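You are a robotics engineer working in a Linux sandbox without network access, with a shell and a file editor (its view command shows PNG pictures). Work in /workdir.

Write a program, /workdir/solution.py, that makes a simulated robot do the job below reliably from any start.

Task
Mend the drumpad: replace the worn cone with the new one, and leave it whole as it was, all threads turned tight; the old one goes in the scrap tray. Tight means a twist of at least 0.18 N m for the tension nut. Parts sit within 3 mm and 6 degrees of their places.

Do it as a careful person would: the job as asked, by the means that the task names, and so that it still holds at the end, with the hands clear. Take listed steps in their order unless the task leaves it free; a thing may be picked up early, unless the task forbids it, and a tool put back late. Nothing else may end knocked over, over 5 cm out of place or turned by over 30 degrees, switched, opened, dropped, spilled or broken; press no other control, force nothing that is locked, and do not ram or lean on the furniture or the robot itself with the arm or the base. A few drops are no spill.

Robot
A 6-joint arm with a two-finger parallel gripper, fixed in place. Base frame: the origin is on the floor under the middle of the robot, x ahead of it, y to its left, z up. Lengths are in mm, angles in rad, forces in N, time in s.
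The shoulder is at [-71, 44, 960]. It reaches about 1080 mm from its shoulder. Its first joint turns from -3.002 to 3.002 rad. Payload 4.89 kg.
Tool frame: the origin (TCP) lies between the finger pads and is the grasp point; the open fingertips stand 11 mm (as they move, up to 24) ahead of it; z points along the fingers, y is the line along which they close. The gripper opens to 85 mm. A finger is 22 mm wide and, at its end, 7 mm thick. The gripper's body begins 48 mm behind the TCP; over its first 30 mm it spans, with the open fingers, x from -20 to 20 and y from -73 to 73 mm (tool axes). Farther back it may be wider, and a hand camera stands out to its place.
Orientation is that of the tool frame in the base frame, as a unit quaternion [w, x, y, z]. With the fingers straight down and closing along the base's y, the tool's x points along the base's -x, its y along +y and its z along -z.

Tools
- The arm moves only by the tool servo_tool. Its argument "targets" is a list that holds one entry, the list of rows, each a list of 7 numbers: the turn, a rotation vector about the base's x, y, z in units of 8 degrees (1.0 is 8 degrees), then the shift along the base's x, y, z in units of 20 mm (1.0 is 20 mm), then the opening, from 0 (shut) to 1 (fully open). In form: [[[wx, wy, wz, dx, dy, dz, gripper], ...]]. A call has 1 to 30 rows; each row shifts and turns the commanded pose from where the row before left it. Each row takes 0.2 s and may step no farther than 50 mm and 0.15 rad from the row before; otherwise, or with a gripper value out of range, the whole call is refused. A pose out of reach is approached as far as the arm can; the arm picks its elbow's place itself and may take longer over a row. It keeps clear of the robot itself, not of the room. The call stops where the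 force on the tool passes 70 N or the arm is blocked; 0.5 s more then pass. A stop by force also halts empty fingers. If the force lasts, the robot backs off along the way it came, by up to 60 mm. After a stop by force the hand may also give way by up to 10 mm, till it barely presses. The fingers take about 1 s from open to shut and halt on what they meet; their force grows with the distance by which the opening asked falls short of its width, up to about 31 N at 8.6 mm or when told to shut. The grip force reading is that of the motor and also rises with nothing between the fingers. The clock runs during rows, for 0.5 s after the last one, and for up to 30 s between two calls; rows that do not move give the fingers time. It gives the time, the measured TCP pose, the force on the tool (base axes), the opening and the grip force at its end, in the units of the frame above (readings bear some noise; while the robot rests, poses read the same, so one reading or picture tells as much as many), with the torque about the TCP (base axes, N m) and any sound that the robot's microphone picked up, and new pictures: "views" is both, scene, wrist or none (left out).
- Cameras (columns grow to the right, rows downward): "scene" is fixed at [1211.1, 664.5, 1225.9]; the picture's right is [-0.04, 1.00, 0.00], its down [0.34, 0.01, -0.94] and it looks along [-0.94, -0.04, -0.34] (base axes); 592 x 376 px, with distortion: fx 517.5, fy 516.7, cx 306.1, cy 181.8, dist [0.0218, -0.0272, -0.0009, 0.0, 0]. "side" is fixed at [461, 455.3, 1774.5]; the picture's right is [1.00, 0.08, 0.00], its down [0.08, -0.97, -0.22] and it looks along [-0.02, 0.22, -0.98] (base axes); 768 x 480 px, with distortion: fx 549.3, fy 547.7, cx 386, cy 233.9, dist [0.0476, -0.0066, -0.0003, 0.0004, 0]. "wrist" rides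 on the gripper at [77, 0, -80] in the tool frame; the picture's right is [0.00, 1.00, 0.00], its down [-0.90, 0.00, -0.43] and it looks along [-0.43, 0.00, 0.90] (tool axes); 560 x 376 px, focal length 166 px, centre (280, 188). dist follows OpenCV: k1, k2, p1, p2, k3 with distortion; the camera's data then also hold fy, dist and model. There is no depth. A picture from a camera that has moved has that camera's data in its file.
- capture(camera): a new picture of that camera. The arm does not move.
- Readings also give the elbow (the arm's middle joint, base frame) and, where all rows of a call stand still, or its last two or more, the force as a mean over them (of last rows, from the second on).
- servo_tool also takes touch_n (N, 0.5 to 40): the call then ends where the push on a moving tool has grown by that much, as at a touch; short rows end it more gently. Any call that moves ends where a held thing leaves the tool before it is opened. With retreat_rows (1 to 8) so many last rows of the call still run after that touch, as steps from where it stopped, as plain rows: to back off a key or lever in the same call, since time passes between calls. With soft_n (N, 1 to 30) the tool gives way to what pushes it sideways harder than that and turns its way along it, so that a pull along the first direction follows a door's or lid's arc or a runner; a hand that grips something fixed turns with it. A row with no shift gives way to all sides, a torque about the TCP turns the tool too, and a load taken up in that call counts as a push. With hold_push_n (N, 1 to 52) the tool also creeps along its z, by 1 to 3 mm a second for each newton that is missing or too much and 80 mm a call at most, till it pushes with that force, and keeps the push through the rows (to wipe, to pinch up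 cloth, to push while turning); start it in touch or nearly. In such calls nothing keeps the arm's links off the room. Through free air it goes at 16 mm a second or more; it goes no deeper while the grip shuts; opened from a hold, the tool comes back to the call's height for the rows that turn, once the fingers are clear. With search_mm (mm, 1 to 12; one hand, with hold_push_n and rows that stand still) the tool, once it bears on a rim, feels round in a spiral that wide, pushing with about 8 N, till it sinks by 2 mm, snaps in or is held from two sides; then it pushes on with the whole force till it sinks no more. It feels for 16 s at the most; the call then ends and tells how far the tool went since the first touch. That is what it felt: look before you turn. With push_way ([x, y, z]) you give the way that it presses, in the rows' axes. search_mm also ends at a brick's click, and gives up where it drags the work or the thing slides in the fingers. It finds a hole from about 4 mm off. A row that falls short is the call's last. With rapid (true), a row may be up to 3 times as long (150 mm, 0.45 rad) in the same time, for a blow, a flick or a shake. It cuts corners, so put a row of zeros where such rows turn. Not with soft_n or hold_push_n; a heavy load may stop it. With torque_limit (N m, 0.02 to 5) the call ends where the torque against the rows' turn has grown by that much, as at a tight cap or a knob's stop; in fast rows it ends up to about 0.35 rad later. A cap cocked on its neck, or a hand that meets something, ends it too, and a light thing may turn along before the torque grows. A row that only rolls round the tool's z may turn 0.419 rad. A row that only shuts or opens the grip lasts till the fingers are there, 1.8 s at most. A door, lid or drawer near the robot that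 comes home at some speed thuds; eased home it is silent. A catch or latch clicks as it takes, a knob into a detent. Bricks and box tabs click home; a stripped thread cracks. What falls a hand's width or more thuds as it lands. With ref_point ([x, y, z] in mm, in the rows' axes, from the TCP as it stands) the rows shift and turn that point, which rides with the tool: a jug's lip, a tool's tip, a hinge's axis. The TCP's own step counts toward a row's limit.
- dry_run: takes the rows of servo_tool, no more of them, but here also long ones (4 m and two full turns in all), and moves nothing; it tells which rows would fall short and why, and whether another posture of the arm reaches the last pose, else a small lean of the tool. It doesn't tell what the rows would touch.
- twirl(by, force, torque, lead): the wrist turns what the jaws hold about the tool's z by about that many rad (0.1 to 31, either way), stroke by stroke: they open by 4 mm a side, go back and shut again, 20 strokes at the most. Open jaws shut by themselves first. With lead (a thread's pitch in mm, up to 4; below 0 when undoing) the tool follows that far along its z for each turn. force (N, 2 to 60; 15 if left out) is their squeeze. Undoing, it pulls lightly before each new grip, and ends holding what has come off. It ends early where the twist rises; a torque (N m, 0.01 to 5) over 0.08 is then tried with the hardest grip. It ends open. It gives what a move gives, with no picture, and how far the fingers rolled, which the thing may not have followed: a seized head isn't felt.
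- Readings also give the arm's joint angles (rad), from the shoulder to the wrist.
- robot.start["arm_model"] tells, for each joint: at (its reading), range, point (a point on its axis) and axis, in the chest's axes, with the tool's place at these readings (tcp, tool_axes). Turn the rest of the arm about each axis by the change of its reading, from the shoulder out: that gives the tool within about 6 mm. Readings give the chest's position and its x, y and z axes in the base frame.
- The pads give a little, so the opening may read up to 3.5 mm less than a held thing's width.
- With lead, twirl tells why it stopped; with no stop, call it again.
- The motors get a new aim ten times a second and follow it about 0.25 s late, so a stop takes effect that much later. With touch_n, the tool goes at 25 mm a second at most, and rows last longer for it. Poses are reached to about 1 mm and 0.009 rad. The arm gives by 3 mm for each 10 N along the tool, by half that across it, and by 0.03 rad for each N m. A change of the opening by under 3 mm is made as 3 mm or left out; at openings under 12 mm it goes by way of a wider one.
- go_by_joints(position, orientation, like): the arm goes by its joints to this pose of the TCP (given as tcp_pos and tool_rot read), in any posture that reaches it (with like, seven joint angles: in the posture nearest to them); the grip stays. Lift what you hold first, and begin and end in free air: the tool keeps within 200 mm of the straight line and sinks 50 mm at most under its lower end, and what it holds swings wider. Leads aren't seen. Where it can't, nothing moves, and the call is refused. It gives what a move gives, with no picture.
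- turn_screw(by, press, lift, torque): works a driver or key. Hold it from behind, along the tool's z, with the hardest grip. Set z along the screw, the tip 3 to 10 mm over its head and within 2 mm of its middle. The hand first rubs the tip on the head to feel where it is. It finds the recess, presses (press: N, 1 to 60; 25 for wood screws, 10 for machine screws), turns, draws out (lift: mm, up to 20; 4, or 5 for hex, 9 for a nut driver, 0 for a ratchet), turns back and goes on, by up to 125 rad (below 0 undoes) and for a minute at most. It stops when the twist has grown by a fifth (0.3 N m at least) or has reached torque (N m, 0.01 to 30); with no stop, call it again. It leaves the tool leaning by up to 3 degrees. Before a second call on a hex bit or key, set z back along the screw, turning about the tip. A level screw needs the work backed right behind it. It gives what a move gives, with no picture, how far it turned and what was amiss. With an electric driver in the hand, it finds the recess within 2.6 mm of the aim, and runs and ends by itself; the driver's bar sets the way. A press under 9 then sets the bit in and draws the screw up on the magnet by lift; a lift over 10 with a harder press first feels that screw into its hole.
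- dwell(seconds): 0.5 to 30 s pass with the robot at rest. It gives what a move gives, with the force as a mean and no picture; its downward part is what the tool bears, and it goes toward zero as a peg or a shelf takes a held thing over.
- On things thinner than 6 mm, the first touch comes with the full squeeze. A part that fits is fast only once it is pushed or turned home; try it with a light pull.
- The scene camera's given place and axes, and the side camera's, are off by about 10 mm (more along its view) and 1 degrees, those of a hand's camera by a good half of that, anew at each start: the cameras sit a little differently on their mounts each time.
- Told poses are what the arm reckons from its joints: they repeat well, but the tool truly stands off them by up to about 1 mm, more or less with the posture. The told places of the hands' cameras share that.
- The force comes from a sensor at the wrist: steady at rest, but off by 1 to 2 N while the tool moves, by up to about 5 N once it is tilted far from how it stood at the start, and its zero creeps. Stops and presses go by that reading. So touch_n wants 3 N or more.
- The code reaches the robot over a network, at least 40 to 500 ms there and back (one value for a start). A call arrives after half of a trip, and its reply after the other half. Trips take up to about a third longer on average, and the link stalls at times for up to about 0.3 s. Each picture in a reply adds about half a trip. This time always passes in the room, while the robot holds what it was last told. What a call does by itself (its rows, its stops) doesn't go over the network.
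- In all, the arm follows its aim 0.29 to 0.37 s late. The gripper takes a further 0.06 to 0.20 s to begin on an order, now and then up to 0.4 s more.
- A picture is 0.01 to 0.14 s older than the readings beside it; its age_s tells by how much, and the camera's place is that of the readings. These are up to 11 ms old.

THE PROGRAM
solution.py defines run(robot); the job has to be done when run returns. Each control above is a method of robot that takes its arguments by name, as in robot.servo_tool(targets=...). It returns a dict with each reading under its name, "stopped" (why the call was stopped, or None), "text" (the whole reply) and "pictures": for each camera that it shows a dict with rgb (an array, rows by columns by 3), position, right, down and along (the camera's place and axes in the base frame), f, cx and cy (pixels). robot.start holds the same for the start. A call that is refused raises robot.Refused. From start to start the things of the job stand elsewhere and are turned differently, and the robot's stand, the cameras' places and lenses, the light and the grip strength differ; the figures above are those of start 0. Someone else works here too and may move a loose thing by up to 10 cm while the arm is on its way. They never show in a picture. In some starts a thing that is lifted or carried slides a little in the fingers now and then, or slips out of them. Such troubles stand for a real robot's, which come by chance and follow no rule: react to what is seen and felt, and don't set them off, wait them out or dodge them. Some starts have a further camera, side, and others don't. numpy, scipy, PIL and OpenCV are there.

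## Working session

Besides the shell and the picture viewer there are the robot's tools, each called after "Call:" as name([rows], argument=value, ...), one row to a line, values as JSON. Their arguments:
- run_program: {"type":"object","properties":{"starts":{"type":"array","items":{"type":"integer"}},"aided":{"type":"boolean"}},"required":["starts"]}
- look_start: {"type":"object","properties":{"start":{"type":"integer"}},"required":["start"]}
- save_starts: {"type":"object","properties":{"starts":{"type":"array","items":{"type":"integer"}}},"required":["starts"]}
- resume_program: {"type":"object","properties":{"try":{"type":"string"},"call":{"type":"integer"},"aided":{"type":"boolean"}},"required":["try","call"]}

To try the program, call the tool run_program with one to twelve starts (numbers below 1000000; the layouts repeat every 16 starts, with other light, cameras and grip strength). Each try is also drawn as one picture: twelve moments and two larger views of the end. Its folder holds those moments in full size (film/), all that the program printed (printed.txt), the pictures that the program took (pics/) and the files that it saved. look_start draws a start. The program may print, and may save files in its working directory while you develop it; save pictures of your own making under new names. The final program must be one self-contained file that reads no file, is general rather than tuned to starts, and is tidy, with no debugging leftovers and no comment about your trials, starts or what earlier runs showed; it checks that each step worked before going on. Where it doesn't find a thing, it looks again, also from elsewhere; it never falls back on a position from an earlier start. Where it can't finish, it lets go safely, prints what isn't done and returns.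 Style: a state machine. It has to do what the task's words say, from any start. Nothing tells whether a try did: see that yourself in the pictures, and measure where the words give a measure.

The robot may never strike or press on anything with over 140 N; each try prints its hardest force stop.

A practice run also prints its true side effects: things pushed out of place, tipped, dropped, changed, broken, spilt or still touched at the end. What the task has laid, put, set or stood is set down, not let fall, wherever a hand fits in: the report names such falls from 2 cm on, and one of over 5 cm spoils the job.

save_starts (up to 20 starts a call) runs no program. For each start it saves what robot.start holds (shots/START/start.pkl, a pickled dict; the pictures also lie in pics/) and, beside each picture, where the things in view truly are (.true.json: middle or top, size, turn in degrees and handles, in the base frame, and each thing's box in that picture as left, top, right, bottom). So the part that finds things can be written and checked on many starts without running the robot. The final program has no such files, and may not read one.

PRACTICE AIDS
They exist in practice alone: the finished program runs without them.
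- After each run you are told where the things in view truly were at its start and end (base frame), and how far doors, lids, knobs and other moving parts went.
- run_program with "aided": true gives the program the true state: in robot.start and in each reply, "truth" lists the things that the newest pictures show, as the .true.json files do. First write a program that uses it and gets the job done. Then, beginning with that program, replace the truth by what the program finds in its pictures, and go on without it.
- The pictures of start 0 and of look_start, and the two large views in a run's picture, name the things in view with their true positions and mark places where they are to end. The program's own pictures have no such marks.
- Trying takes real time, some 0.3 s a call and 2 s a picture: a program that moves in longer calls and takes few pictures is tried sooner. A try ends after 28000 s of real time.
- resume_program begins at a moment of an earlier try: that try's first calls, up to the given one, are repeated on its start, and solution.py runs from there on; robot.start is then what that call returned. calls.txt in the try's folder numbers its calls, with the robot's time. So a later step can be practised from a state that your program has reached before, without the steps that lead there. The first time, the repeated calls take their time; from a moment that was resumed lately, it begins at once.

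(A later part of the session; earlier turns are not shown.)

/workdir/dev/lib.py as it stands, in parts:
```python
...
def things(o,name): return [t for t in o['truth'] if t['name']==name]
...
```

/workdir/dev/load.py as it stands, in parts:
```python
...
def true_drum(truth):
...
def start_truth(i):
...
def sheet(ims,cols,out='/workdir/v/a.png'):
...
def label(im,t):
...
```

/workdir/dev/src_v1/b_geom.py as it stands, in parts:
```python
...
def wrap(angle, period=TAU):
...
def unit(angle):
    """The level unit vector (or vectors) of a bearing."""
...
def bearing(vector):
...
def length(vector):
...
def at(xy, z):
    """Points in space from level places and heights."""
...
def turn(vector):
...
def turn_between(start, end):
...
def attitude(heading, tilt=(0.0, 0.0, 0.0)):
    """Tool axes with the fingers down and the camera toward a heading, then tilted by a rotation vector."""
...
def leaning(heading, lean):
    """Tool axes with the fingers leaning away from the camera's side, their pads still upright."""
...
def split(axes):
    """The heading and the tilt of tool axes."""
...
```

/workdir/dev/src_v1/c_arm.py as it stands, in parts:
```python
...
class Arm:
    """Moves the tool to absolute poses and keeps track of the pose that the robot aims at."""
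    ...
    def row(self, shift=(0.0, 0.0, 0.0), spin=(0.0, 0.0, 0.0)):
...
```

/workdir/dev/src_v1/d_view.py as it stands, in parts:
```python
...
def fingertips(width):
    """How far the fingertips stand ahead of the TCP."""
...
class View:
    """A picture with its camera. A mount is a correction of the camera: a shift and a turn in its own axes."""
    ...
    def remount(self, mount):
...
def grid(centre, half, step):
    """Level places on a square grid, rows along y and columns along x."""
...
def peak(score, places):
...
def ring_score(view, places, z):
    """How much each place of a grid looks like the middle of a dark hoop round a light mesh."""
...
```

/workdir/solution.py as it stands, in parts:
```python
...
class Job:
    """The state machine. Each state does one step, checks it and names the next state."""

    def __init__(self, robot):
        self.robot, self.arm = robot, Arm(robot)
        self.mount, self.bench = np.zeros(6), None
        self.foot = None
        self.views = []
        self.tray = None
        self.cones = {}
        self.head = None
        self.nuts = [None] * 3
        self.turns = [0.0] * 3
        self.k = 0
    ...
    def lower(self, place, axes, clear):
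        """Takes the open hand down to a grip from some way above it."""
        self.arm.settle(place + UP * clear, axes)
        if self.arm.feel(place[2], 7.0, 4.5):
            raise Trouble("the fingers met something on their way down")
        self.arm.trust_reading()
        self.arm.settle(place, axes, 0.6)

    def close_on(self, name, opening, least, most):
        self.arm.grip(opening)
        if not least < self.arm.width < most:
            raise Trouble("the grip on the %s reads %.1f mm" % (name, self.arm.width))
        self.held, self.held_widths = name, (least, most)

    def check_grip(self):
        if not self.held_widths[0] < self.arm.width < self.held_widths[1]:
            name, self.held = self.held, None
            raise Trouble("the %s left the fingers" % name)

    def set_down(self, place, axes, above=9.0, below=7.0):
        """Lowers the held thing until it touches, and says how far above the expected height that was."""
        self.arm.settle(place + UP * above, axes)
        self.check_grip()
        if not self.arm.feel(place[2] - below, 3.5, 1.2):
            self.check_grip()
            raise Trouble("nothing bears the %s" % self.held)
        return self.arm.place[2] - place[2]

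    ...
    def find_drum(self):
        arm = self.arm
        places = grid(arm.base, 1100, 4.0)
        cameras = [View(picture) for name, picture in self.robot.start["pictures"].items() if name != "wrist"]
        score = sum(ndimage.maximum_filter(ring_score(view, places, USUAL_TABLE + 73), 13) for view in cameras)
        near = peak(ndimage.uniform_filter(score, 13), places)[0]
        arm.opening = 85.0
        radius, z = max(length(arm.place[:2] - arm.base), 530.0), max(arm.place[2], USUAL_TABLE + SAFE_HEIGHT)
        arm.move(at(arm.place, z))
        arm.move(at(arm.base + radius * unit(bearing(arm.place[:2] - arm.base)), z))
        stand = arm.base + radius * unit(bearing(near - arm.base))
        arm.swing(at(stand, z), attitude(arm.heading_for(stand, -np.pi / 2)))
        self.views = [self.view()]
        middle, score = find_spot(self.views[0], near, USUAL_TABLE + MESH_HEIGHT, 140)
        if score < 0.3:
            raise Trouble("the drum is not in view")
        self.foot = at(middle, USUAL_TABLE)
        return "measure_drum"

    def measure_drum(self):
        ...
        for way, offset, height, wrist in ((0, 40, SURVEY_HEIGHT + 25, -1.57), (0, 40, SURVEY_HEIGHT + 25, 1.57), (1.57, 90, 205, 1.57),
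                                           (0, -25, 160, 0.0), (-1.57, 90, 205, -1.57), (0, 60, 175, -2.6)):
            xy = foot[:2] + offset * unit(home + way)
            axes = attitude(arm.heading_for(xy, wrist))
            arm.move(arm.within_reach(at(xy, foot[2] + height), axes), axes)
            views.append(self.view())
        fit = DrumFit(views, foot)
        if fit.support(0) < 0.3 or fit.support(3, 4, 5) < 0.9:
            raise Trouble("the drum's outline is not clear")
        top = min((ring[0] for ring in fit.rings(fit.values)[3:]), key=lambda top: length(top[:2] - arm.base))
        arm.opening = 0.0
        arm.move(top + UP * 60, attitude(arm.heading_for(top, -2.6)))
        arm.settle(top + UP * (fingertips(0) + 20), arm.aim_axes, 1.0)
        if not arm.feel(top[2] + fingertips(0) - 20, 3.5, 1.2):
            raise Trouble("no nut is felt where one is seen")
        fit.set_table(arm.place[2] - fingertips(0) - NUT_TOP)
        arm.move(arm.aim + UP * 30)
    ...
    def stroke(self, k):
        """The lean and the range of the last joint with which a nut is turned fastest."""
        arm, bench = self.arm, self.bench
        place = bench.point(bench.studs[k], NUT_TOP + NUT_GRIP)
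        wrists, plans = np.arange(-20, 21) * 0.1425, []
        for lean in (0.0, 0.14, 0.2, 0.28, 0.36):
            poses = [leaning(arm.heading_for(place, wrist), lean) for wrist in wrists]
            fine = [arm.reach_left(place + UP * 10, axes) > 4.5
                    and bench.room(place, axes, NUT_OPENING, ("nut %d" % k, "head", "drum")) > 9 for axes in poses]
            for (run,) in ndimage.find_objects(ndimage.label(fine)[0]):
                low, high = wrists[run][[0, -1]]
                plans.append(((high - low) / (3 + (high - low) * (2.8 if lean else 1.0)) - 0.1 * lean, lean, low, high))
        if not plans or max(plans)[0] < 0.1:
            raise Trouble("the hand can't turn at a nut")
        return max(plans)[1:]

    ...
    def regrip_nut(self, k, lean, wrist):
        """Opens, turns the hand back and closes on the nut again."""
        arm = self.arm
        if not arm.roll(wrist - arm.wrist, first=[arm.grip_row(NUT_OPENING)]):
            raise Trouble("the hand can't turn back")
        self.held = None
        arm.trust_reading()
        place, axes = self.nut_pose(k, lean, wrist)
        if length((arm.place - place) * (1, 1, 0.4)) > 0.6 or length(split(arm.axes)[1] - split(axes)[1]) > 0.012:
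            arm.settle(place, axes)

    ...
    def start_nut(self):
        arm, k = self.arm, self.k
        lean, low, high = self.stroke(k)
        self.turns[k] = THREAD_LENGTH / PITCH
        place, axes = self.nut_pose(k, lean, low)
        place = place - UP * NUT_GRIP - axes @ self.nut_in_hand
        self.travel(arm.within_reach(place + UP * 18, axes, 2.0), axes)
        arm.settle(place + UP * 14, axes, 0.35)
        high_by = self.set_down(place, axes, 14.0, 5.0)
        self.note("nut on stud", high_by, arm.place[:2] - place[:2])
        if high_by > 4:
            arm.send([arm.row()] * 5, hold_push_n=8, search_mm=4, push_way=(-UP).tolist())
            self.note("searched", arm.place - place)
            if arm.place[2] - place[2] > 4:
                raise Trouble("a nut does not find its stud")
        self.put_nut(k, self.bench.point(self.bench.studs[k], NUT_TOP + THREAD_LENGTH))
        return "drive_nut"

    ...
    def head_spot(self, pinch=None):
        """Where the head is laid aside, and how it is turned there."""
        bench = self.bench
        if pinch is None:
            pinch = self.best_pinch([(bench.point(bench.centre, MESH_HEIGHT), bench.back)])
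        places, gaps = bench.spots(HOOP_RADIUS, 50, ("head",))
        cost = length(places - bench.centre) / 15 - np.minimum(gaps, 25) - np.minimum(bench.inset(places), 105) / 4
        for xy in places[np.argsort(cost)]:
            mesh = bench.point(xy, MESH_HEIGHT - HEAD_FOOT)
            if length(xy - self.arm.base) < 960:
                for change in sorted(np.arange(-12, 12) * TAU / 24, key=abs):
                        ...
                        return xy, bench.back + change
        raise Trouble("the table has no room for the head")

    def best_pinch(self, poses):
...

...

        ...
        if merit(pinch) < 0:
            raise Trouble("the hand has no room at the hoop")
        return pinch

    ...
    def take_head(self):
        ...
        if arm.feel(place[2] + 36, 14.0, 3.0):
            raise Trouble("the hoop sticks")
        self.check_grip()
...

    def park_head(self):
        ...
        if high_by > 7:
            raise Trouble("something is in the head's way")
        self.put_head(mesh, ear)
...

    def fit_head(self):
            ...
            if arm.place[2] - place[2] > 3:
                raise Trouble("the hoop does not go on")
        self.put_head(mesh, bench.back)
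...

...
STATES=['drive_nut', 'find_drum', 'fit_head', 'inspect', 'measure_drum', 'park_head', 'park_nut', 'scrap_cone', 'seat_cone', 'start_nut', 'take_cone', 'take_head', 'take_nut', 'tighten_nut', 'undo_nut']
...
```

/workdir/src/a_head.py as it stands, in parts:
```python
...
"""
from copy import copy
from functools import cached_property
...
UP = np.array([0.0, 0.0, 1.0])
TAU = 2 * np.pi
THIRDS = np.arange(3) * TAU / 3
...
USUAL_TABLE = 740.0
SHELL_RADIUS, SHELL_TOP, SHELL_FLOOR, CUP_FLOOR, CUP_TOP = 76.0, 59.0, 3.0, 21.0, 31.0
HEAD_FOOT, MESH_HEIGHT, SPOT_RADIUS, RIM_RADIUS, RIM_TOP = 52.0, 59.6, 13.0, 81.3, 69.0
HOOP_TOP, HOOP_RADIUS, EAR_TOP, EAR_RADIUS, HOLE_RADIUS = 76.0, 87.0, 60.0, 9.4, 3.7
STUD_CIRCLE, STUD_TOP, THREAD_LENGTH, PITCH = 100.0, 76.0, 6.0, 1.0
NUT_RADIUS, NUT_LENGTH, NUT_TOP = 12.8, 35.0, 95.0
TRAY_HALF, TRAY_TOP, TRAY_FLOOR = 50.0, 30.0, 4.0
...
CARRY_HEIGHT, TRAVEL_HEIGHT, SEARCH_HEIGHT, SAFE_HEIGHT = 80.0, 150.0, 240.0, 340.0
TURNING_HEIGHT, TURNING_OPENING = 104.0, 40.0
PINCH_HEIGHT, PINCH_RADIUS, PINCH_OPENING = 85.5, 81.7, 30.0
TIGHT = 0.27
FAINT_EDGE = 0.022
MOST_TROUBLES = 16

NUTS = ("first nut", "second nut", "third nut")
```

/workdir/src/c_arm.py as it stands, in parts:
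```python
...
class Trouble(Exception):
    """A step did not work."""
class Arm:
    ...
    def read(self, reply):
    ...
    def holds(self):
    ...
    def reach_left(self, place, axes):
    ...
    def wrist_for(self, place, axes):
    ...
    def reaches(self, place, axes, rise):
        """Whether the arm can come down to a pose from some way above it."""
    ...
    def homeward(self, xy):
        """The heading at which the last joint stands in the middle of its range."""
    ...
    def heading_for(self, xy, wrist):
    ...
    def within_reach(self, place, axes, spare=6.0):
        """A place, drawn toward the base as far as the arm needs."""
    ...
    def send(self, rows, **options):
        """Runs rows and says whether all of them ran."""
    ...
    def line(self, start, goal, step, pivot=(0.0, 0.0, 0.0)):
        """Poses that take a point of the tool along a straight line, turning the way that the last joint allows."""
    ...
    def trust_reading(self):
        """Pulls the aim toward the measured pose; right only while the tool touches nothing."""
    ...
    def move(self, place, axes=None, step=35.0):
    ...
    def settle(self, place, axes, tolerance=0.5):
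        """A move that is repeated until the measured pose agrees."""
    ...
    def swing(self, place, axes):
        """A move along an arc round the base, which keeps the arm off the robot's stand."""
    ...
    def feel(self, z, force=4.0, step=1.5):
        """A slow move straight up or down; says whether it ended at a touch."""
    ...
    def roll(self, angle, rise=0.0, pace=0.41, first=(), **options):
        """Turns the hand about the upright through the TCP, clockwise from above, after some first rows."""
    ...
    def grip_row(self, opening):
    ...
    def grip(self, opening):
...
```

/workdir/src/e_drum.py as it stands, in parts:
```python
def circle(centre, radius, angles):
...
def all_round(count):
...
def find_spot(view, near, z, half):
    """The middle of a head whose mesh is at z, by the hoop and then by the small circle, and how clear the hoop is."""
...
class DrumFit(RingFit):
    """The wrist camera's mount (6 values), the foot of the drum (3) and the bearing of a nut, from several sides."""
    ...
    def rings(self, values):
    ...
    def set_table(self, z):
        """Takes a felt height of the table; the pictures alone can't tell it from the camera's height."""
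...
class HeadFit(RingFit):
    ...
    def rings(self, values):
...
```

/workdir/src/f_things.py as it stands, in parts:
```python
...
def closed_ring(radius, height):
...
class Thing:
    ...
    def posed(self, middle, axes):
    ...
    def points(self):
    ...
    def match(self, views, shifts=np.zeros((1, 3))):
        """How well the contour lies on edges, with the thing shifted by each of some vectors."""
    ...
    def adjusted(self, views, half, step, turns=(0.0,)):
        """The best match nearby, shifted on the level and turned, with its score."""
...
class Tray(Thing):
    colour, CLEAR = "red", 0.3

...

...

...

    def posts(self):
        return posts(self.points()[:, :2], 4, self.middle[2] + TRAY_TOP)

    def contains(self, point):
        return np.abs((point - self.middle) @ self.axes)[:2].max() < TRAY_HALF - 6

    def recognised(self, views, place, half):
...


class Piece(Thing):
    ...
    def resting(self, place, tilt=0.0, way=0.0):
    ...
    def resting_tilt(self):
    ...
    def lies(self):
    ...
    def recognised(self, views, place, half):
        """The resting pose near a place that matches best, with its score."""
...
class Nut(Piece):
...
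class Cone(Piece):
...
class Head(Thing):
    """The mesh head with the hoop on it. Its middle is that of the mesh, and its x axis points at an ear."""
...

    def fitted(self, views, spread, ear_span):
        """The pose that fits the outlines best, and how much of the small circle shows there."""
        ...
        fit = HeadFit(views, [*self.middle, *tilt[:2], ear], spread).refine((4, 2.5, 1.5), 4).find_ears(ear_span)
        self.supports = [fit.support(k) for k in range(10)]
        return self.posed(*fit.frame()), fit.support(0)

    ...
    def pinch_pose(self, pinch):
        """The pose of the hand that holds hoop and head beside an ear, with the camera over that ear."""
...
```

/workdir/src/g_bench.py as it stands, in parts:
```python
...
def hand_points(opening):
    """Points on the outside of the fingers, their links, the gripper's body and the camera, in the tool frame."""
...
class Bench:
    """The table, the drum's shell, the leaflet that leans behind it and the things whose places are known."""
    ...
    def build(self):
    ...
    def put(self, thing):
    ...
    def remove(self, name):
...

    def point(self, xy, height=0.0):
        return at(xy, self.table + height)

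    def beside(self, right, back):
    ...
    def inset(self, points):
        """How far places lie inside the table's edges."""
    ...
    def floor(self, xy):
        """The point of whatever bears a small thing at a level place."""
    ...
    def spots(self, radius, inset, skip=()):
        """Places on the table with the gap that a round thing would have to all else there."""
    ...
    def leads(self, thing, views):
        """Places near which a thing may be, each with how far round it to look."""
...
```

```bash
cd /workdir && for f in build.py calls.py load.py mont.py plan.py tail.py x_evidence.py t8.py t9.py; do echo "## $f"; cat dev/$f; done; ls runs
```

```text
## build.py
import sys,glob,pickle,base64,re
# usage: build.py [final | resume RUN STATE [NTH]] [+extra.py]
src=''.join(open(f).read() for f in sorted(glob.glob('/workdir/src/*.py')))
args=[a for a in sys.argv[1:] if not a.startswith('+')]; extra=''.join(open(a[1:]).read() for a in sys.argv[1:] if a.startswith('+'))
if args[:1]==['final']:
    src=re.sub(r'\n *self\.note\(.*','',src); src=re.sub(r'\n    def note\(self.*\n.*\n','',src)
    open('/workdir/solution.py','w').write(src); sys.exit()
job=src[src.index('class Job'):]
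states=sorted(set(re.findall(r'"(\w+)"',job))&set(re.findall(r'def (\w+)\(self\)',job)))
tail=open('/workdir/dev/tail.py').read()+'STATES=%r\n'%states
if args[:1]==['resume']:
    start,log,marks=pickle.load(open(f'/workdir/runs/{args[1]}/log.pkl','rb'))
    m=[m for m in marks if m[0]==args[2]][int(args[3]) if len(args)>3 else 0]
    n=sum(1 for l in open(f'/workdir/runs/{args[1]}/calls.txt') if l[:1].isdigit())-len(log)
    print('resume at call',m[1]+n)
    tail+='import base64\nRESUME=(%r,base64.b64decode(%r),%r)\n'%(m[0],base64.b64encode(m[2]),start['arm_model'])
open('/workdir/solution.py','w').write(src+tail+extra)
## calls.py
import pickle,sys,glob,numpy as np
run=glob.glob(f'/workdir/runs/*{sys.argv[1]}')[-1]
s,log,m=pickle.load(open(run+'/log.pkl','rb'))
a,b=int(sys.argv[2]),int(sys.argv[3])
for i in range(a,min(b,len(log))):
    n,k,o=log[i]
    if 'clock' not in o: print(i+1,n); continue
    r=np.array(k.get('targets',[[[0]*7]])[0]); 
    print(i+1,n[:5],len(r),'d',np.round(r[:,3:6].sum(0)*20,1).tolist(),'w',np.round(r[:,:3].sum(0)*np.radians(8),2).tolist(),'g%.0f'%(r[-1,6]*85),*[f'{a}={b}' for a,b in k.items() if a!='targets'],'|',o['clock'],o['tcp_pos'],'F',o['wrist_force'],'T',o['wrist_torque'][2],'w',o['width'],o['finger_force'],'q6 %.2f'%o['joint angles'][-1],(o['stopped'] or '')[:60],o.get('sound') or '')
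if len(sys.argv)>4: print(log[int(sys.argv[4])-1][2]['text'], log[int(sys.argv[4])-1][2].keys())
## load.py
import glob,pickle,json,numpy as np,cv2,time
np.set_printoptions(suppress=True,precision=2,linewidth=200)
for f in sorted(glob.glob('/workdir/src/*.py')): exec(compile(open(f).read(),f,'exec'))
def true_drum(truth):
    h=[t for t in truth if t['name']=='mesh head']
    if not h: return None
    c=np.array(h[0]['centre'][:2]); y=np.radians(h[0]['yaw'])
    return c,y
def start_truth(i):
    out=[]
    for f in glob.glob(f'/workdir/shots/{i}/pics/*.true.json'): out+=json.load(open(f))['things']
    return out
def pic_of(path):
    j=json.load(open(path.replace('.png','.json'))); 
    d={k:(np.array(v) if isinstance(v,list) else v) for k,v in j.items()}
    d['rgb']=cv2.imread(path)[...,::-1].copy(); return d
def sheet(ims,cols,out='/workdir/v/a.png'):
    ims=[np.ascontiguousarray(i if i.ndim==3 else np.dstack([i]*3)).clip(0,255).astype(np.uint8) for i in ims]
    h=max(i.shape[0] for i in ims); w=max(i.shape[1] for i in ims)
    ims=[cv2.copyMakeBorder(i,0,h-i.shape[0]+2,0,w-i.shape[1]+2,0) for i in ims]
    while len(ims)%cols: ims.append(np.zeros_like(ims[0]))
    cv2.imwrite(out,np.vstack([np.hstack(ims[i:i+cols]) for i in range(0,len(ims),cols)])[...,::-1])
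def label(im,t):
    im=np.ascontiguousarray(im if im.ndim==3 else np.dstack([im]*3)).clip(0,255).astype(np.uint8); cv2.putText(im,str(t),(3,12),0,0.45,(0,255,0),1); return im
def run_log(run):
    run=glob.glob(f'/workdir/runs/*{run}')[-1]
    s,log,marks=pickle.load(open(run+'/log.pkl','rb'))
    files=sorted(glob.glob(run+'/pics/*_wrist.png'))[1:]
    caps=[i for i,(n,k,o) in enumerate(log) if n=='capture' and k['camera']=='wrist']
    return run,s,log,marks,dict(zip(caps,files))
def run_view(R,i,mount=None):
    run,s,log,marks,files=R
    w=[o['width'] for n,k,o in log[:i] if 'width' in o][-1]
    if mount is None: mount=pickle.loads(marks[-1][2])[0]['mount']
    p=dict(log[i][2]['pictures']['wrist'],rgb=cv2.imread(files[i])[...,::-1].copy())
    return View(p,mount,w)
def run_bench(R,n=-1):
    b=Bench.__new__(Bench); b.__dict__.update(pickle.loads(R[3][n][2])[1]); return b
def zoom(view,centre,curves=(),half=40,k=5):
    c=view.pixels(np.asarray(centre,float)); o=np.round(c-half).astype(int)
    M=np.array([[k,0,-o[0]*k+k/2-.5],[0,k,-o[1]*k+k/2-.5]],float)
    im=cv2.warpAffine(view.rgb,M,(2*half*k,2*half*k),flags=cv2.INTER_CUBIC).clip(0,255).astype(np.uint8)
    for pts,col in curves:
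        for q in (view.pixels(pts)-o)*k+k/2-.5: cv2.circle(im,tuple(np.round(q).astype(int)),1,col,-1)
    return im
## mont.py
import sys, cv2, numpy as np, glob
# usage: mont.py out cols scale files...
out,cols,sc=sys.argv[1],int(sys.argv[2]),float(sys.argv[3])
ims=[]
for f in sys.argv[4:]:
    crop=None
    if '@' in f: f,c=f.split('@'); crop=[int(v) for v in c.split(',')]
    im=cv2.imread(f)
    if crop: im=im[crop[1]:crop[3],crop[0]:crop[2]]
    im=cv2.resize(im,None,fx=sc,fy=sc,interpolation=cv2.INTER_CUBIC if sc>1 else cv2.INTER_AREA)
    cv2.putText(im,'/'.join(f.split('/')[-3::2])[:-4],(3,12),0,0.42,(0,255,0),1)
    ims.append(im)
h=max(i.shape[0] for i in ims); w=max(i.shape[1] for i in ims)
ims=[cv2.copyMakeBorder(i,0,h-i.shape[0],0,w-i.shape[1],0) for i in ims]
while len(ims)%cols: ims.append(np.zeros_like(ims[0]))
cv2.imwrite(out,np.vstack([np.hstack(ims[i:i+cols]) for i in range(0,len(ims),cols)]))
## plan.py
exec(open('/workdir/dev/load.py').read())
import sys
FOOT={0:170,1:163,2:156,3:184,4:175,5:168,6:149,7:135,8:161,9:168,10:138,11:157,12:165,13:129,14:150,15:177}
class R: pass
def make(i):
    s=pickle.load(open(f'/workdir/shots/{i}/start.pkl','rb')); T=start_truth(i)+start_truth(i+16)+start_truth(i+32); c,yaw=true_drum(T)
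    for f in glob.glob(f'/workdir/runs/*_start{i}/views.pkl'):
        for v in pickle.load(open(f,'rb')): T+=v[4]
    r=R(); r.start=s; j=Job(r); b=j.bench=Bench.__new__(Bench)
    b.centre,b.table,b.back,b.foot,b.slant,b.left,b.front,b.right=c,740.,yaw+np.pi/2,FOOT[i],0.,295,200,378
    b.frame=np.array([unit(b.back-np.pi/2),unit(b.back)]).T; b.studs=c+100*unit(b.back+THIRDS); b.posts={'drum':drum_posts(c,b.back)}
    j.put_head(b.point(c,MESH_HEIGHT),b.back)
    for k in range(3): j.put_nut(k,b.point(b.studs[k],NUT_TOP))
    t=[t for t in T if t['name']=='scrap tray'][0]; j.tray=np.array((t.get('centre') or t['top'])[:2]); b.posts['tray']=tray_posts(j.tray,np.radians(t['yaw']))
    j.put_cone('new cone',b.point(np.array([t for t in T if t['name']=='new cone'][0]['centre'][:2])))
    return j
if __name__=='__main__':
  ims=[]
  for i in range(16):
    t0=time.time(); j=make(i); b=j.bench; L=lambda p:np.round((p[:2]-b.centre)@b.frame); out=f'{i}:'
    for k in range(3):
        j.k=k; st=j.stroke(k); del b.posts['nut %d'%k]; p,ax=j.nut_spot(st[0]); j.put_nut(k,p-UP*NUT_GRIP); out+=f' {np.array(st)} {L(p)}'
    j.pinch=j.best_pinch([j.head]); xy,ear=j.head_spot(j.pinch); j.put_head(b.point(xy,7.6),ear); out+=f' head {L(xy)} {np.degrees(ear-b.back):.0f} {j.pinch}'
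    hands=[(j.pinch_pose(*j.head,j.pinch),30)]
    for p,o,sk in ((j.cones['new cone']+UP*28,51,('new cone',)),(b.point(j.tray,32),46,()),(b.point(b.centre,49),51,())):
        ax=j.grasp_axes(p,o,sk); out+=f' | room {b.room(p,ax,o,sk):.0f} lean {length(split(ax)[1]):.2f}'; hands.append(((p,ax),o))
    print(out,'%.1fs'%(time.time()-t0))
    im=np.full((330,470,3),255,np.uint8); px=lambda p:tuple(np.round(((np.asarray(p)[:2]-b.centre)@b.frame*(1,-1)+(310,200))*0.72).astype(int))
    cv2.rectangle(im,(11,int((200-b.foot)*.72)),(500,288),(0,0,0))
    for n,P in b.posts.items():
        for q in P: cv2.circle(im,px(q),int(q[2]*.72),{'t':(255,0,0),'n':(0,0,255)}.get(n[0],(90,90,90)),1)
    for (p,ax),o in hands[:2]:
        for q in p+hand_points(o)@ax.T:
            if q[2]<p[2]+100: cv2.circle(im,px(q),1,(0,160,0),-1)
    ims.append(label(im,i))
  sheet(ims,4)
## tail.py


# ---- development only
import pickle, traceback
np.set_printoptions(suppress=True, precision=3, linewidth=220)
class Recorder:
    def __init__(s, robot): s._r=robot; s.Refused=robot.Refused; s.start=robot.start; s.log=[]
    def __getattr__(s, name):
        f=getattr(s._r,name)
        def call(**k):
            o=f(**k)
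            s.log.append((name,k,{a:(b if a!='pictures' else {c:{e:g for e,g in d.items() if e!='rgb'} for c,d in b.items()}) for a,b in o.items()}))
            return o
        return call
def snapshot(job):
    d={k:v for k,v in job.__dict__.items() if k not in ('robot','arm','bench','views') and not callable(v)}
    return pickle.dumps((d,None if job.bench is None else job.bench.__dict__,{k:v for k,v in job.arm.__dict__.items() if k not in('robot','reply')}))
def restore(job,blob):
    d,b,a=pickle.loads(blob); job.__dict__.update(d); job.arm.__dict__.update(a)
    if b is not None: job.bench=Bench.__new__(Bench); job.bench.__dict__.update(b)
RESUME=None
def run(robot):
    rec=Recorder(robot); marks=[]; lines=[]
    if RESUME and 'arm_model' not in rec.start: rec.start=dict(rec.start,arm_model=RESUME[2])
    job=Job(rec)
    def note(*what):
        lines.append('%4.0f #%d '%(job.arm.reply['clock'],len(rec.log))+' '.join(str(np.round(w,3)) if not isinstance(w,(str,bool,np.bool_,type(None))) else str(w) for w in what))
    job.note=note
    for name in STATES:
        def wrapped(name=name,f=getattr(job,name)):
            marks.append((name,len(rec.log),snapshot(job))); note('>',name)
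            try: return f()
            except Exception as e: note('!!',name,repr(e)); raise
        setattr(job,name,wrapped)
    try:
        if RESUME: restore(job,RESUME[1]); job.work(RESUME[0])
        else: job.work()
    finally:
        pickle.dump((dict(rec.start,pictures={}),rec.log,marks),open('log.pkl','wb')); open('notes.txt','w').write('\n'.join(lines)+'\n')
## x_evidence.py

def _work(self, state="find_drum"):
    arm=self.arm; fails=0
    def survey():
        T={}
        for xy,w in ((self.bench.centre,-1.57),(self.bench.centre,1.57),(self.bench.centre+self.bench.frame@(-150,-40),0.),(self.bench.centre+self.bench.frame@(100,-80),0.)):
            self.look_from(xy,260,w)
            for t in self.robot.log[-1][2]['truth']:
                if 'centre' in t: T[(t['name'],round(t['centre'][0]/8),round(t['centre'][1]/8))]=t
        for t in T.values():
            if t['name']!='leaflet': self.note('   truth',t['name'],np.round((np.array(t['centre'][:2])-self.bench.centre)@self.bench.frame),t['centre'],t.get('tilt'),t.get('yaw'))
        return list(T.values())
    while state:
        try: state=getattr(self,state)()
        except Trouble as trouble:
            print("Trouble in %s: %s"%(state,trouble)); fails+=1
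            if self.bench is None or fails>4: return
            self.view()
            if self.held: return
            arm.grip(max(arm.width,45)); arm.trust_reading(); arm.move(arm.aim+UP*40)
            T=survey(); get=lambda n:[t for t in T if t['name']==n]
            if state in('take_cone','scrap_cone','seat_cone'):
                t=get(self.cone)
                if not t or t[0]['tilt']>10: return
                self.put_cone(self.cone,np.array(t[0]['centre'])-UP*18); state='take_cone'
            elif state in('take_nut','start_nut'):
                t=[t for t in get('tension nut') if all(length(np.array(t['centre'][:2])-n[:2])>8 for k,n in enumerate(self.nuts) if k!=self.k)]
                if not t: return
                if t[0]['tilt']>10:
                    self.put_nut(self.k,np.array(t[0]['centre'])+UP*18); self.k-=1
                    if self.k<0: return
                else: self.put_nut(self.k,np.array(t[0]['centre'])+UP*18)
                state='take_nut'
            elif state=='park_nut':
                self.put_nut(self.k,self.bench.point(self.bench.centre+self.bench.frame@(-280,-190),35)); self.k+=1; state='undo_nut' if self.k<3 else 'take_head'
            elif state in('take_head','park_head','fit_head'):
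                t=get('mesh head')
                if not t or t[0]['tilt']>5 or t[0]['centre'][2]>760: return
                self.put_head(np.array(t[0]['centre']),self.head[1]); 
                if 'worn cone' in self.cones: state='take_head'
                else:
                    self.put_cone("worn cone", self.bench.point(self.bench.centre, SEAT_HEIGHT)); self.cone="worn cone"; state='take_cone'
            else: return
Job.work=_work
## t8.py
exec(open('/workdir/dev/load.py').read())
R=run_log('013_start5'); b=run_bench(R); print(sorted(R[4]))
ims=[]
for i in sorted(R[4])[14:17]+[sorted(R[4])[21],sorted(R[4])[22]]:
    v=run_view(R,i); c=b.point(b.centre,25); A=all_round(40)
    ims.append(label(zoom(v,c,[(circle(b.point(b.centre,30),21.,A),(0,255,0)),(circle(b.point(b.centre,30),18.5,A),(255,0,0)),(circle(b.point(b.centre,21),18.5,A),(0,255,255))],50,4),i))
v=run_view(R,sorted(R[4])[-1]); p=np.array([401.3,626.3])
ims.append(zoom(v,b.point(p,18),[(circle(b.point(p,35),7.5,all_round(16)),(0,255,0)),(circle(b.point(p,11),13.,all_round(20)),(255,0,0))],25,8))
sheet(ims,3)
for s in (49,51,55,57,59,61):
    R=run_log(f'015_start{s}'); log=R[2]
    for i,(n,k,o) in enumerate(log):
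        if n=='servo_tool' and abs(k['targets'][0][-1][6]*85-28)<.1 and abs(log[i-1][1].get('targets',[[[0]*7]])[0][-1][6]*85-51)<.1: print(s,i,log[i-1][2]['tcp_pos'][2],o['tcp_pos'][2],o['wrist_force'],o['width'],o['finger_force'],log[i+1][2]['width'])
print([t for t in run_log('015_start59')[2][-1][2]['truth'] if 'nut' in t['name']])
## t9.py
exec(open('/workdir/dev/load.py').read())
ims=[]
def test(run,ids,name,cls,near=None):
    R=run_log(run); b=run_bench(R); caps=sorted(R[4]); views=[run_view(R,caps[i]) for i in ids]
    T={tuple(t['centre']):t for i in ids for t in R[2][caps[i]][2]['truth'] if t['name']==name and t['centre'][2]<760}
    for t in T.values():
        p=cls(name); t0=time.time(); xy=np.array(t['centre'][:2])+(5,-4)
        out=[]
        for tilt in p.TILTS:
            q=p.resting(xy,b.table,tilt).adjusted(views,14,1.5,all_round(24) if 0<tilt<np.pi else (0.,))[0].fitted(views,3); out.append(q)
        q,s=max(out,key=lambda f:f[1])
        print(run,name,t['tilt'],t['yaw'],'->',round(np.degrees(q.tilt)),round(np.degrees(q.way)),q.middle-t['centre'],np.array([o[1] for o in out]),'%.2fs'%(time.time()-t0))
        for v in views[:4]:
            if len(ims)<32: ims.append(zoom(v,q.middle,[(q.contour(v.place).mean(1),(0,255,0))],20,5))
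test('015_start59',[-4,-3,-2,-1],'tension nut',Nut)
test('015_start62',[-5,-4,-3,-2],'tension nut',Nut) if 0 else 0
test('015_start62',[-1],'tension nut',Nut)
R=run_log('015_start51'); caps=sorted(R[4]); j=[n for n,i in enumerate(caps) if 207<=i<219]; print(j)
test('015_start51',j[1:5],'tension nut',Nut)
R=run_log('015_start56'); caps=sorted(R[4]); j=[n for n,i in enumerate(caps) if 132<=i<144]; print(j)
test('015_start56',j[1:5],'tension nut',Nut)
test('015_start56',j[1:5],'new cone',Cone)
sheet(ims,8)
002_start5
003_start5
004_start5
005_start5
006_start5
007_start5
008_start5
009_start0
009_start1
009_start10
009_start11
009_start13
009_start2
009_start3
009_start4
009_start6
009_start7
009_start8
009_start9
010_start12
010_start14
010_start15
010_start3
010_start5
013_start0
013_start5
014_start5
015_start49
015_start50
015_start51
015_start52
015_start54
015_start55
015_start56
015_start57
015_start59
015_start60
015_start61
015_start62
```

```bash
cd /workdir && ls runs/015_start59 runs/015_start59/film | head -40; cat runs/015_start59/notes.txt | head -120; python dev/calls.py 015_start59 1 3 2
```

```text
runs/015_start59:
calls.txt
film
film.png
log.pkl
notes.txt
pics
printed.txt
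solution.py

runs/015_start59/film:
00_0s.png
01_27s.png
02_65s.png
03_96s.png
04_123s.png
05_155s.png
06_214s.png
07_268s.png
08_341s.png
09_422s.png
10_560s.png
11_689s.png
   0 #0 > find_drum
   7 #4 > measure_drum
  36 #20 > undo_nut
 113 #44 > park_nut
 123 #50 parked [ 0.638  0.328 -0.005] 0.771
 123 #50 > undo_nut
 206 #79 > park_nut
 217 #85 parked [ 0.719 -0.132 -0.004] 0.979
 217 #85 > undo_nut
 297 #113 > park_nut
 306 #119 parked [ 2.642 -4.43  -0.003] 0.667
 306 #119 > take_head
 325 #128 held head [ 0.558 -0.021 -5.045 -0.041  0.028 -0.005] [-0.042  0.024] [1.    0.144 0.347 0.167 0.    0.    0.521 0.438 0.026 0.057]
 325 #128 > park_head
 334 #131 head down -0.826
 337 #133 > take_cone
 343 #137 worn cone True [-1.871  0.206  0.   ]
 353 #145 > scrap_cone
 362 #150 cone down -0.599
 365 #153 cone put True [-1.313  0.416  0.   ]
 365 #153 > take_cone
 368 #155 new cone True [-0.485 -0.536  0.   ]
 375 #160 > seat_cone
 383 #165 cone down 2.3
 386 #168 cone put True [-2.274  0.69   0.   ]
 386 #168 > take_head
 393 #172 parked head [ 0.681 -1.723  0.175] [0.003 0.001] -0.005 [1.    0.685 0.708 0.174 0.438 0.5   0.396 0.25  0.198 0.24 ]
 414 #180 held head [ 0.606  0.246 -1.741 -0.002 -0.004 -0.006] [-0.008 -0.005] [1.    0.104 0.194 0.153 0.    0.    0.542 0.479 0.    0.26 ]
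 414 #180 > fit_head
 418 #182 held head [ 0.66   0.288 -0.971 -0.006  0.016 -0.002] [-0.008  0.014] [1.    0.113 0.417 0.188 0.    0.    0.542 0.542 0.017 0.083]
 429 #187 head on -1.079 [ 0.095 -0.522] [ 0.005 -0.002 -0.003]
 429 #188 held head [-0.502 -0.275  0.246 -0.027  0.024 -0.001] [-0.022  0.022] [1.    0.118 0.208 0.021 0.    0.    0.292 0.396 0.187 0.178]
 434 #192 head seated [-0.301 -1.376  0.453  0.007 -0.001 -0.   ] [1.    0.22  0.917 0.   ]
 434 #192 > take_nut
 436 #194 nut seen [ 3.494 -5.028 -0.006] 0.744
 442 #198 > start_nut
 455 #205 nut on stud -0.207 [-0.767  0.325]
 455 #205 > drive_nut
 529 #227 seated 0.0 0.07
 529 #227 > tighten_nut
 534 #231 twist 0.454 -0.16
 536 #232 twist 0.56 -0.25
 537 #233 twist 0.602 -0.22
 538 #234 twist 0.66 -0.29
 540 #236 > take_nut
 544 #238 nut seen [-0.196  0.032  0.002] 0.934
 553 #245 > start_nut
 574 #256 nut on stud -0.197 [0.041 0.336]
 574 #256 > drive_nut
 649 #281 seated 0.029 0.13
 649 #281 > tighten_nut
 655 #285 twist 0.304 -0.1
 656 #286 twist 0.443 -0.26
 657 #287 twist 0.48 -0.28
 659 #289 > take_nut
 662 #291 nut seen [0. 0. 0.] 0.0
 670 #297 !! take_nut Trouble('the grip on the nut reads 0.0 mm')
 689 #308    truth new cone [ 0. -0.] [295. 717. 779.] 0 -48.0
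 689 #308    truth mesh head [-2.  0.] [293. 716. 800.] 0 45.0
 689 #308    truth drum hoop [-1. 11.] [286. 724. 806.] 0 45.0
 689 #308    truth tension nut [-231.  127.] [ 41. 644. 751.] 76 139.0
 689 #308    truth tension nut [-87. -50.] [268. 620. 817.] 0 -12.0
 689 #308    truth tension nut [ 87. -50.] [391. 743. 817.] 0 -136.0
 689 #308    truth worn cone [-181.  -25.] [184. 572. 762.] 0 60.0
 689 #308    truth scrap tray [-183.  -24.] [182. 571. 755.] 0 -146.0
2 servo 3 d [9.3, 87.9, 0.0] w [0.0, 0.0, -0.0] g85 | 2.8 [116.0, 527.0, 1088.6] F [-0.6, -0.7, 0.3] T 0.0 w 85.3 0.1 q6 1.21  
3 servo 19 d [109.9, -23.6, 0.4] w [0.0, 0.0, 2.57] g85 | 7.4 [225.4, 502.9, 1089.7] F [-0.4, 0.5, -0.5] T 0.0 w 85.3 0.1 q6 -1.57  
clock: 2.8
tcp_pos: [116.0, 527.0, 1088.6]
tool_rot: [0.0, 0.0, 1.0, -0.001]
wrist_force: [-0.6, -0.7, 0.3]
wrist_torque: [0.09, -0.1, 0.0]
width: 85.3
finger_force: 0.1
joint angles: [1.21, 0.059, 0.0, 1.648, 1.705, 1.571, 1.21]
elbow: [62.0, 26.1, 1384.1]
joints allow a turn about the tool's z of: [1.745, -4.189]
chest position: [-0.1, 0.0, 960.0]
chest axes: [[1.0, 0.0, 0.0], [0.0, 1.0, 0.0], [0.0, 0.0, 1.0]] dict_keys(['stopped', 'text', 'clock', 'tcp_pos', 'tool_rot', 'wrist_force', 'wrist_torque', 'width', 'finger_force', 'joint angles', 'elbow', "joints allow a turn about the tool's z of", 'chest position', 'chest axes', 'truth', 'pictures'])
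```

View /workdir/start0/pics/000_side.png

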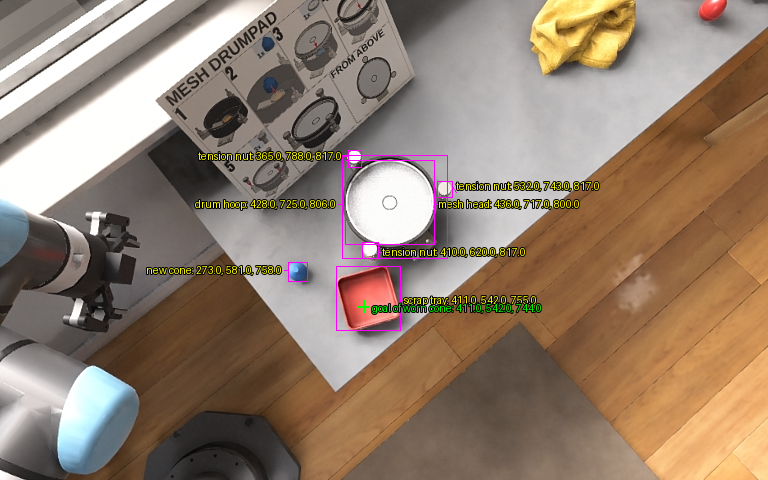

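```bash
cd /workdir && cat > src/h_job.py <<'EOF'


# ---------------------------------------------------------------- the job

class Job:
    """The state machine. Each state does one step, checks it and names the next state.

    An errand names a thing and the state that delivers it once it is in the hand. Trouble leads to the state
    "recover", which has the thing put aside or looked for, so that the errand can begin anew.
    """

    def __init__(self, robot):
        self.robot, self.arm = robot, Arm(robot)
        self.errands = [(name, "put_aside") for name in NUTS] + [("bench", "take_stock"), ("head", "park_head")]
        self.errands += [("worn cone", "scrap_cone"), ("new cone", "seat_cone"), ("head", "fit_head")]
        self.errands += [(name, "start_nut") for name in NUTS[::-1]] + [("bench", "take_stock")]
        self.drum_leads, self.drum_foot, self.first_view = [], None, None
        self.mount, self.bench = np.zeros(6), None
        self.turns = dict.fromkeys(NUTS, 0.0)
        self.missing, self.just_found = {}, None
        self.held, self.grasp = None, None
        self.pinch, self.head_aside = None, None

    # ------------------------------------------------------------ moving and looking

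    def view(self):
        picture = self.robot.capture(camera="wrist")["pictures"]["wrist"]
        return View(picture, self.mount, self.arm.width)

    def over_table(self, place, axes, opening):
        """How far the hand stays above the table at a pose, apart from the fingers' ends."""
        hand = hand_points(opening)
        return place[2] + (hand[hand[:, 2] < -20] @ axes[2]).min() - self.bench.table - 6

    def room(self, place, axes, opening, skip=()):
        """How far the hand and the wrist are from the nearest thing at a pose."""
        bench, housings = self.bench, self.arm.housings(place, axes)
        wrist_room = np.minimum(bench.gaps(housings), np.maximum(housings[:, 2] - bench.table, -bench.inset(housings))) - 70
        return min(bench.gaps(place + hand_points(opening) @ axes.T, skip).min(), self.over_table(place, axes, opening), wrist_room.min())

    def clear(self, place, axes):
        load_room = self.bench.gaps(self.load_at(place, axes).points()).min() if self.held else np.inf
        return load_room > 16 and self.room(place, axes, max(self.arm.width, self.arm.opening)) > 9

    def travel(self, goal, axes):
        """Goes up, across and down to a pose, and carries a load no higher than it has to."""
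        arm = self.arm
        pivot = self.grasp[0] if self.held else np.zeros(3)
        stops = [(arm.aim, arm.aim_axes), (goal, axes)]
        if length(goal[:2] - arm.aim[:2]) > 6 or length(turn_between(arm.aim_axes, axes)) > 0.2:
            for z in self.bench.table + np.arange(CARRY_HEIGHT if self.held else TRAVEL_HEIGHT, SAFE_HEIGHT + 60, 10):
                tops = [(arm.within_reach(at(place, z), way) if place[2] < z else place, way) for place, way in stops]
                if all(self.clear(*pose) for pose in tops + arm.line(*tops, 12.0, pivot)):
                    break
            else:
                raise Trouble("the hand has no free way")
            stops[1:1] = [top for top, stop in zip(tops, stops) if top[0][2] > stop[0][2]]
        poses = []
        for start, end in zip(stops, stops[1:]):
            poses += arm.line(start, end, 35.0, pivot) + [end] * (0 if end is stops[-1] else 2)
        arm.follow(poses)

    def look_from(self, xy, height, wrist):
        arm = self.arm
        arm.opening = arm.opening if self.held else 85.0
        axes = attitude(arm.heading_for(xy, wrist))
        place = arm.within_reach(self.bench.point(xy, height), axes)
        while not self.clear(place, axes) and place[2] < self.bench.table + SAFE_HEIGHT:
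            place = arm.within_reach(place + at(-8 * unit(self.bench.back), 8.0), axes)
        self.travel(place, axes)
        return self.view()

    def look_round(self, xy, height, wrists=(-1.57, 1.57)):
        return [self.look_from(xy, height, wrist) for wrist in sorted(wrists, reverse=bool(self.arm.wrist > 0))]

    def confirm(self, thing, views, half):
        """A thing as the views show it close to its pose, or None."""
        seen, score = thing.adjusted(views, half, half / 16)
        self.note("confirm", thing.name, len(views), seen.middle - thing.middle, score)
        return seen if score > thing.FAINT and np.abs(seen.middle - thing.middle).max() < 0.9 * half else None

    def feel_top(self, top, span):
        """The height at which the shut fingers meet a thing's top, within a span of where it is expected."""
        arm = self.arm
        arm.settle(top + UP * (fingertips(0) + span), arm.aim_axes, 1.0)
        touched = arm.feel(top[2] + fingertips(0) - span, 3.5, 1.2)
        z = arm.place[2] - fingertips(0)
        arm.move(arm.aim + UP * 30)
        if not touched:
            raise Trouble("the fingers feel nothing where something should be")
        return z

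    # ------------------------------------------------------------ holding

    def load_at(self, place, axes):
        return self.held.posed(place + axes @ self.grasp[0], axes @ self.grasp[1])

    def hand_for(self, load):
        axes = load.axes @ self.grasp[1].T
        return load.middle - axes @ self.grasp[0], axes

    def hold(self, thing):
        self.bench.remove(thing.name)
        self.turns.pop(thing.name, None)
        self.held, self.grasp = thing, ((thing.middle - self.arm.place) @ self.arm.axes, self.arm.axes.T @ thing.axes)

    def check_grip(self):
        if not self.arm.holds():
            raise Trouble("the %s left the fingers" % self.held.name)

    def lower(self, place, axes, above):
        """Takes the open hand down to a grip from some way above it."""
        self.arm.settle(place + UP * above, axes)
        if self.arm.feel(place[2], 6.0, 4.5):
            raise Trouble("the fingers met something on their way down")
        self.arm.trust_reading()
        self.arm.settle(place, axes, 0.6)

    def carry(self, load, above):
        """Takes the held thing to some way above a pose."""
        place, axes = self.hand_for(load)
        self.travel(self.arm.within_reach(place + UP * above, axes, 2.0), axes)
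        self.check_grip()

    def set_down(self, load, above, below):
        """Lowers the held thing until it touches, and says how far above the expected height that was."""
        place, axes = self.hand_for(load)
        self.arm.settle(place + UP * above, axes, 0.4)
        touched = self.arm.feel(place[2] - below, 3.5, 1.2)
        if touched and self.arm.place[2] > place[2] + above - 1:
            touched = self.arm.feel(place[2] - below, 3.5, 1.2)
        self.note("down", load.name, touched, self.arm.place - place, self.arm.width)
        self.check_grip()
        if not touched:
            raise Trouble("nothing bears the %s" % self.held.name)
        return self.arm.place[2] - place[2]

    def release(self, thing, opening, rise):
        self.arm.grip(opening)
        self.held = None
        self.bench.put(thing)
        self.arm.trust_reading()
        self.arm.move(self.arm.within_reach(self.arm.aim + UP * rise, self.arm.aim_axes, 2.0), step=15.0)

    # ------------------------------------------------------------ getting to know the bench

    def find_drum(self):
        arm = self.arm
        if not self.drum_leads:
            places = grid(arm.base, 1100, 4.0)
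            cameras = [View(picture) for name, picture in self.robot.start["pictures"].items() if name != "wrist"]
            score = sum(ndimage.maximum_filter(ring_score(view, places, USUAL_TABLE + 73), 13) for view in cameras)
            score = ndimage.uniform_filter(score, 13) * (length(places - arm.base) > arm.STAND_RADIUS)
            for _ in range(4):
                self.drum_leads.append(peak(score, places)[0])
                score *= length(places - self.drum_leads[-1]) > 150
        near = self.drum_leads.pop(0)
        arm.opening = 85.0
        radius, z = max(length(arm.place[:2] - arm.base), 530.0), max(arm.place[2], USUAL_TABLE + SAFE_HEIGHT)
        arm.move(arm.within_reach(at(arm.place, z), arm.aim_axes))
        arm.move(arm.within_reach(at(arm.base + radius * unit(bearing(arm.place[:2] - arm.base)), z), arm.aim_axes))
        stand = arm.base + min(radius, 750.0) * unit(bearing(near - arm.base))
        arm.swing(at(stand, z), attitude(arm.heading_for(stand, -np.pi / 2)))
        self.mount = np.zeros(6)
        self.first_view = self.view()
        middle, score = find_spot(self.first_view, near, USUAL_TABLE + MESH_HEIGHT, 140)
        if score < 0.3:
            raise Trouble("the drum is not in view")
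        self.drum_leads.insert(0, middle)
        self.drum_foot = at(middle, USUAL_TABLE)
        return "measure_drum"

    def measure_drum(self):
        arm, foot = self.arm, self.drum_foot
        home = arm.homeward(foot)
        views = []
        for way, offset, height, wrist in ((0, 40, 320, -1.57), (0, 40, 320, 1.57), (1.57, 90, 205, 1.57),
                                           (0, -25, 160, 0.0), (-1.57, 90, 205, -1.57), (0, 60, 175, -2.6)):
            xy = foot[:2] + offset * unit(home + way)
            axes = attitude(arm.heading_for(xy, wrist))
            arm.move(arm.within_reach(at(xy, foot[2] + height), axes), axes)
            views.append(self.view())
        fit = DrumFit(views, foot)
        self.note("drum", fit.values, fit.support(0), fit.support(3, 4, 5))
        if fit.support(0) < 0.3 or fit.support(3, 4, 5) < 0.9:
            raise Trouble("the drum's outline is not clear")
        top = min((ring[0] for ring in fit.rings(fit.values)[3:]), key=lambda top: length(top[:2] - arm.base))
        arm.opening = 0.0
        arm.move(top + UP * 60, attitude(arm.heading_for(top, -2.6)))
        fit.set_table(self.feel_top(top, 20.0) - NUT_TOP)
        self.mount = fit.values[:6]
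        self.first_view.remount(self.mount)
        bench = self.bench = Bench(fit, [self.first_view] + views)
        self.note("bench", bench.table, bench.foot, bench.slant, bench.left, bench.front, bench.right)
        for thing in (bench.whole_head, bench.in_cup(Cone("worn cone", "ochre")), *(bench.on_stud(name, 0.0) for name in NUTS)):
            bench.put(thing)
        for thing in (Tray("tray", bench.point(bench.centre)), Cone("new cone", "blue").resting(bench.point(bench.centre))):
            found, score = self.sightings(thing, views[:2])[0]
            self.note("first", found.name, found.middle, score)
            bench.put(found)
            if score < thing.CLEAR:
                self.lose(found)
        return "choose"

    def sightings(self, thing, views):
        """Poses that a thing may have, each with its score, the best first."""
        found = [thing.recognised(views, place, half) for place, half in self.bench.leads(thing, views)]
        return sorted([sighting for sighting in found if not self.bench.taken(sighting[0])] + [(thing, -1.0)], key=lambda sighting: -sighting[1])

    def search(self):
        """Looks for a missing thing, first where it was and then from other places, and takes a close look at what turns up."""
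        bench, thing = self.bench, next(iter(self.missing.values()))
        for xy in (thing.middle[:2], bench.beside(-150, -20), bench.beside(20, -110), bench.beside(140, 30)):
            views = self.look_round(xy, SEARCH_HEIGHT)
            if thing.name in NUTS and max(bench.on_stud(thing.name, rise).fitted(views, 1)[1] for rise in (0, THREAD_LENGTH)) > 2 * thing.CLEAR:
                self.turns[thing.name] = THREAD_LENGTH / PITCH
                return self.found(bench.on_stud(thing.name, THREAD_LENGTH))
            for rough, score in self.sightings(thing, views)[:2]:
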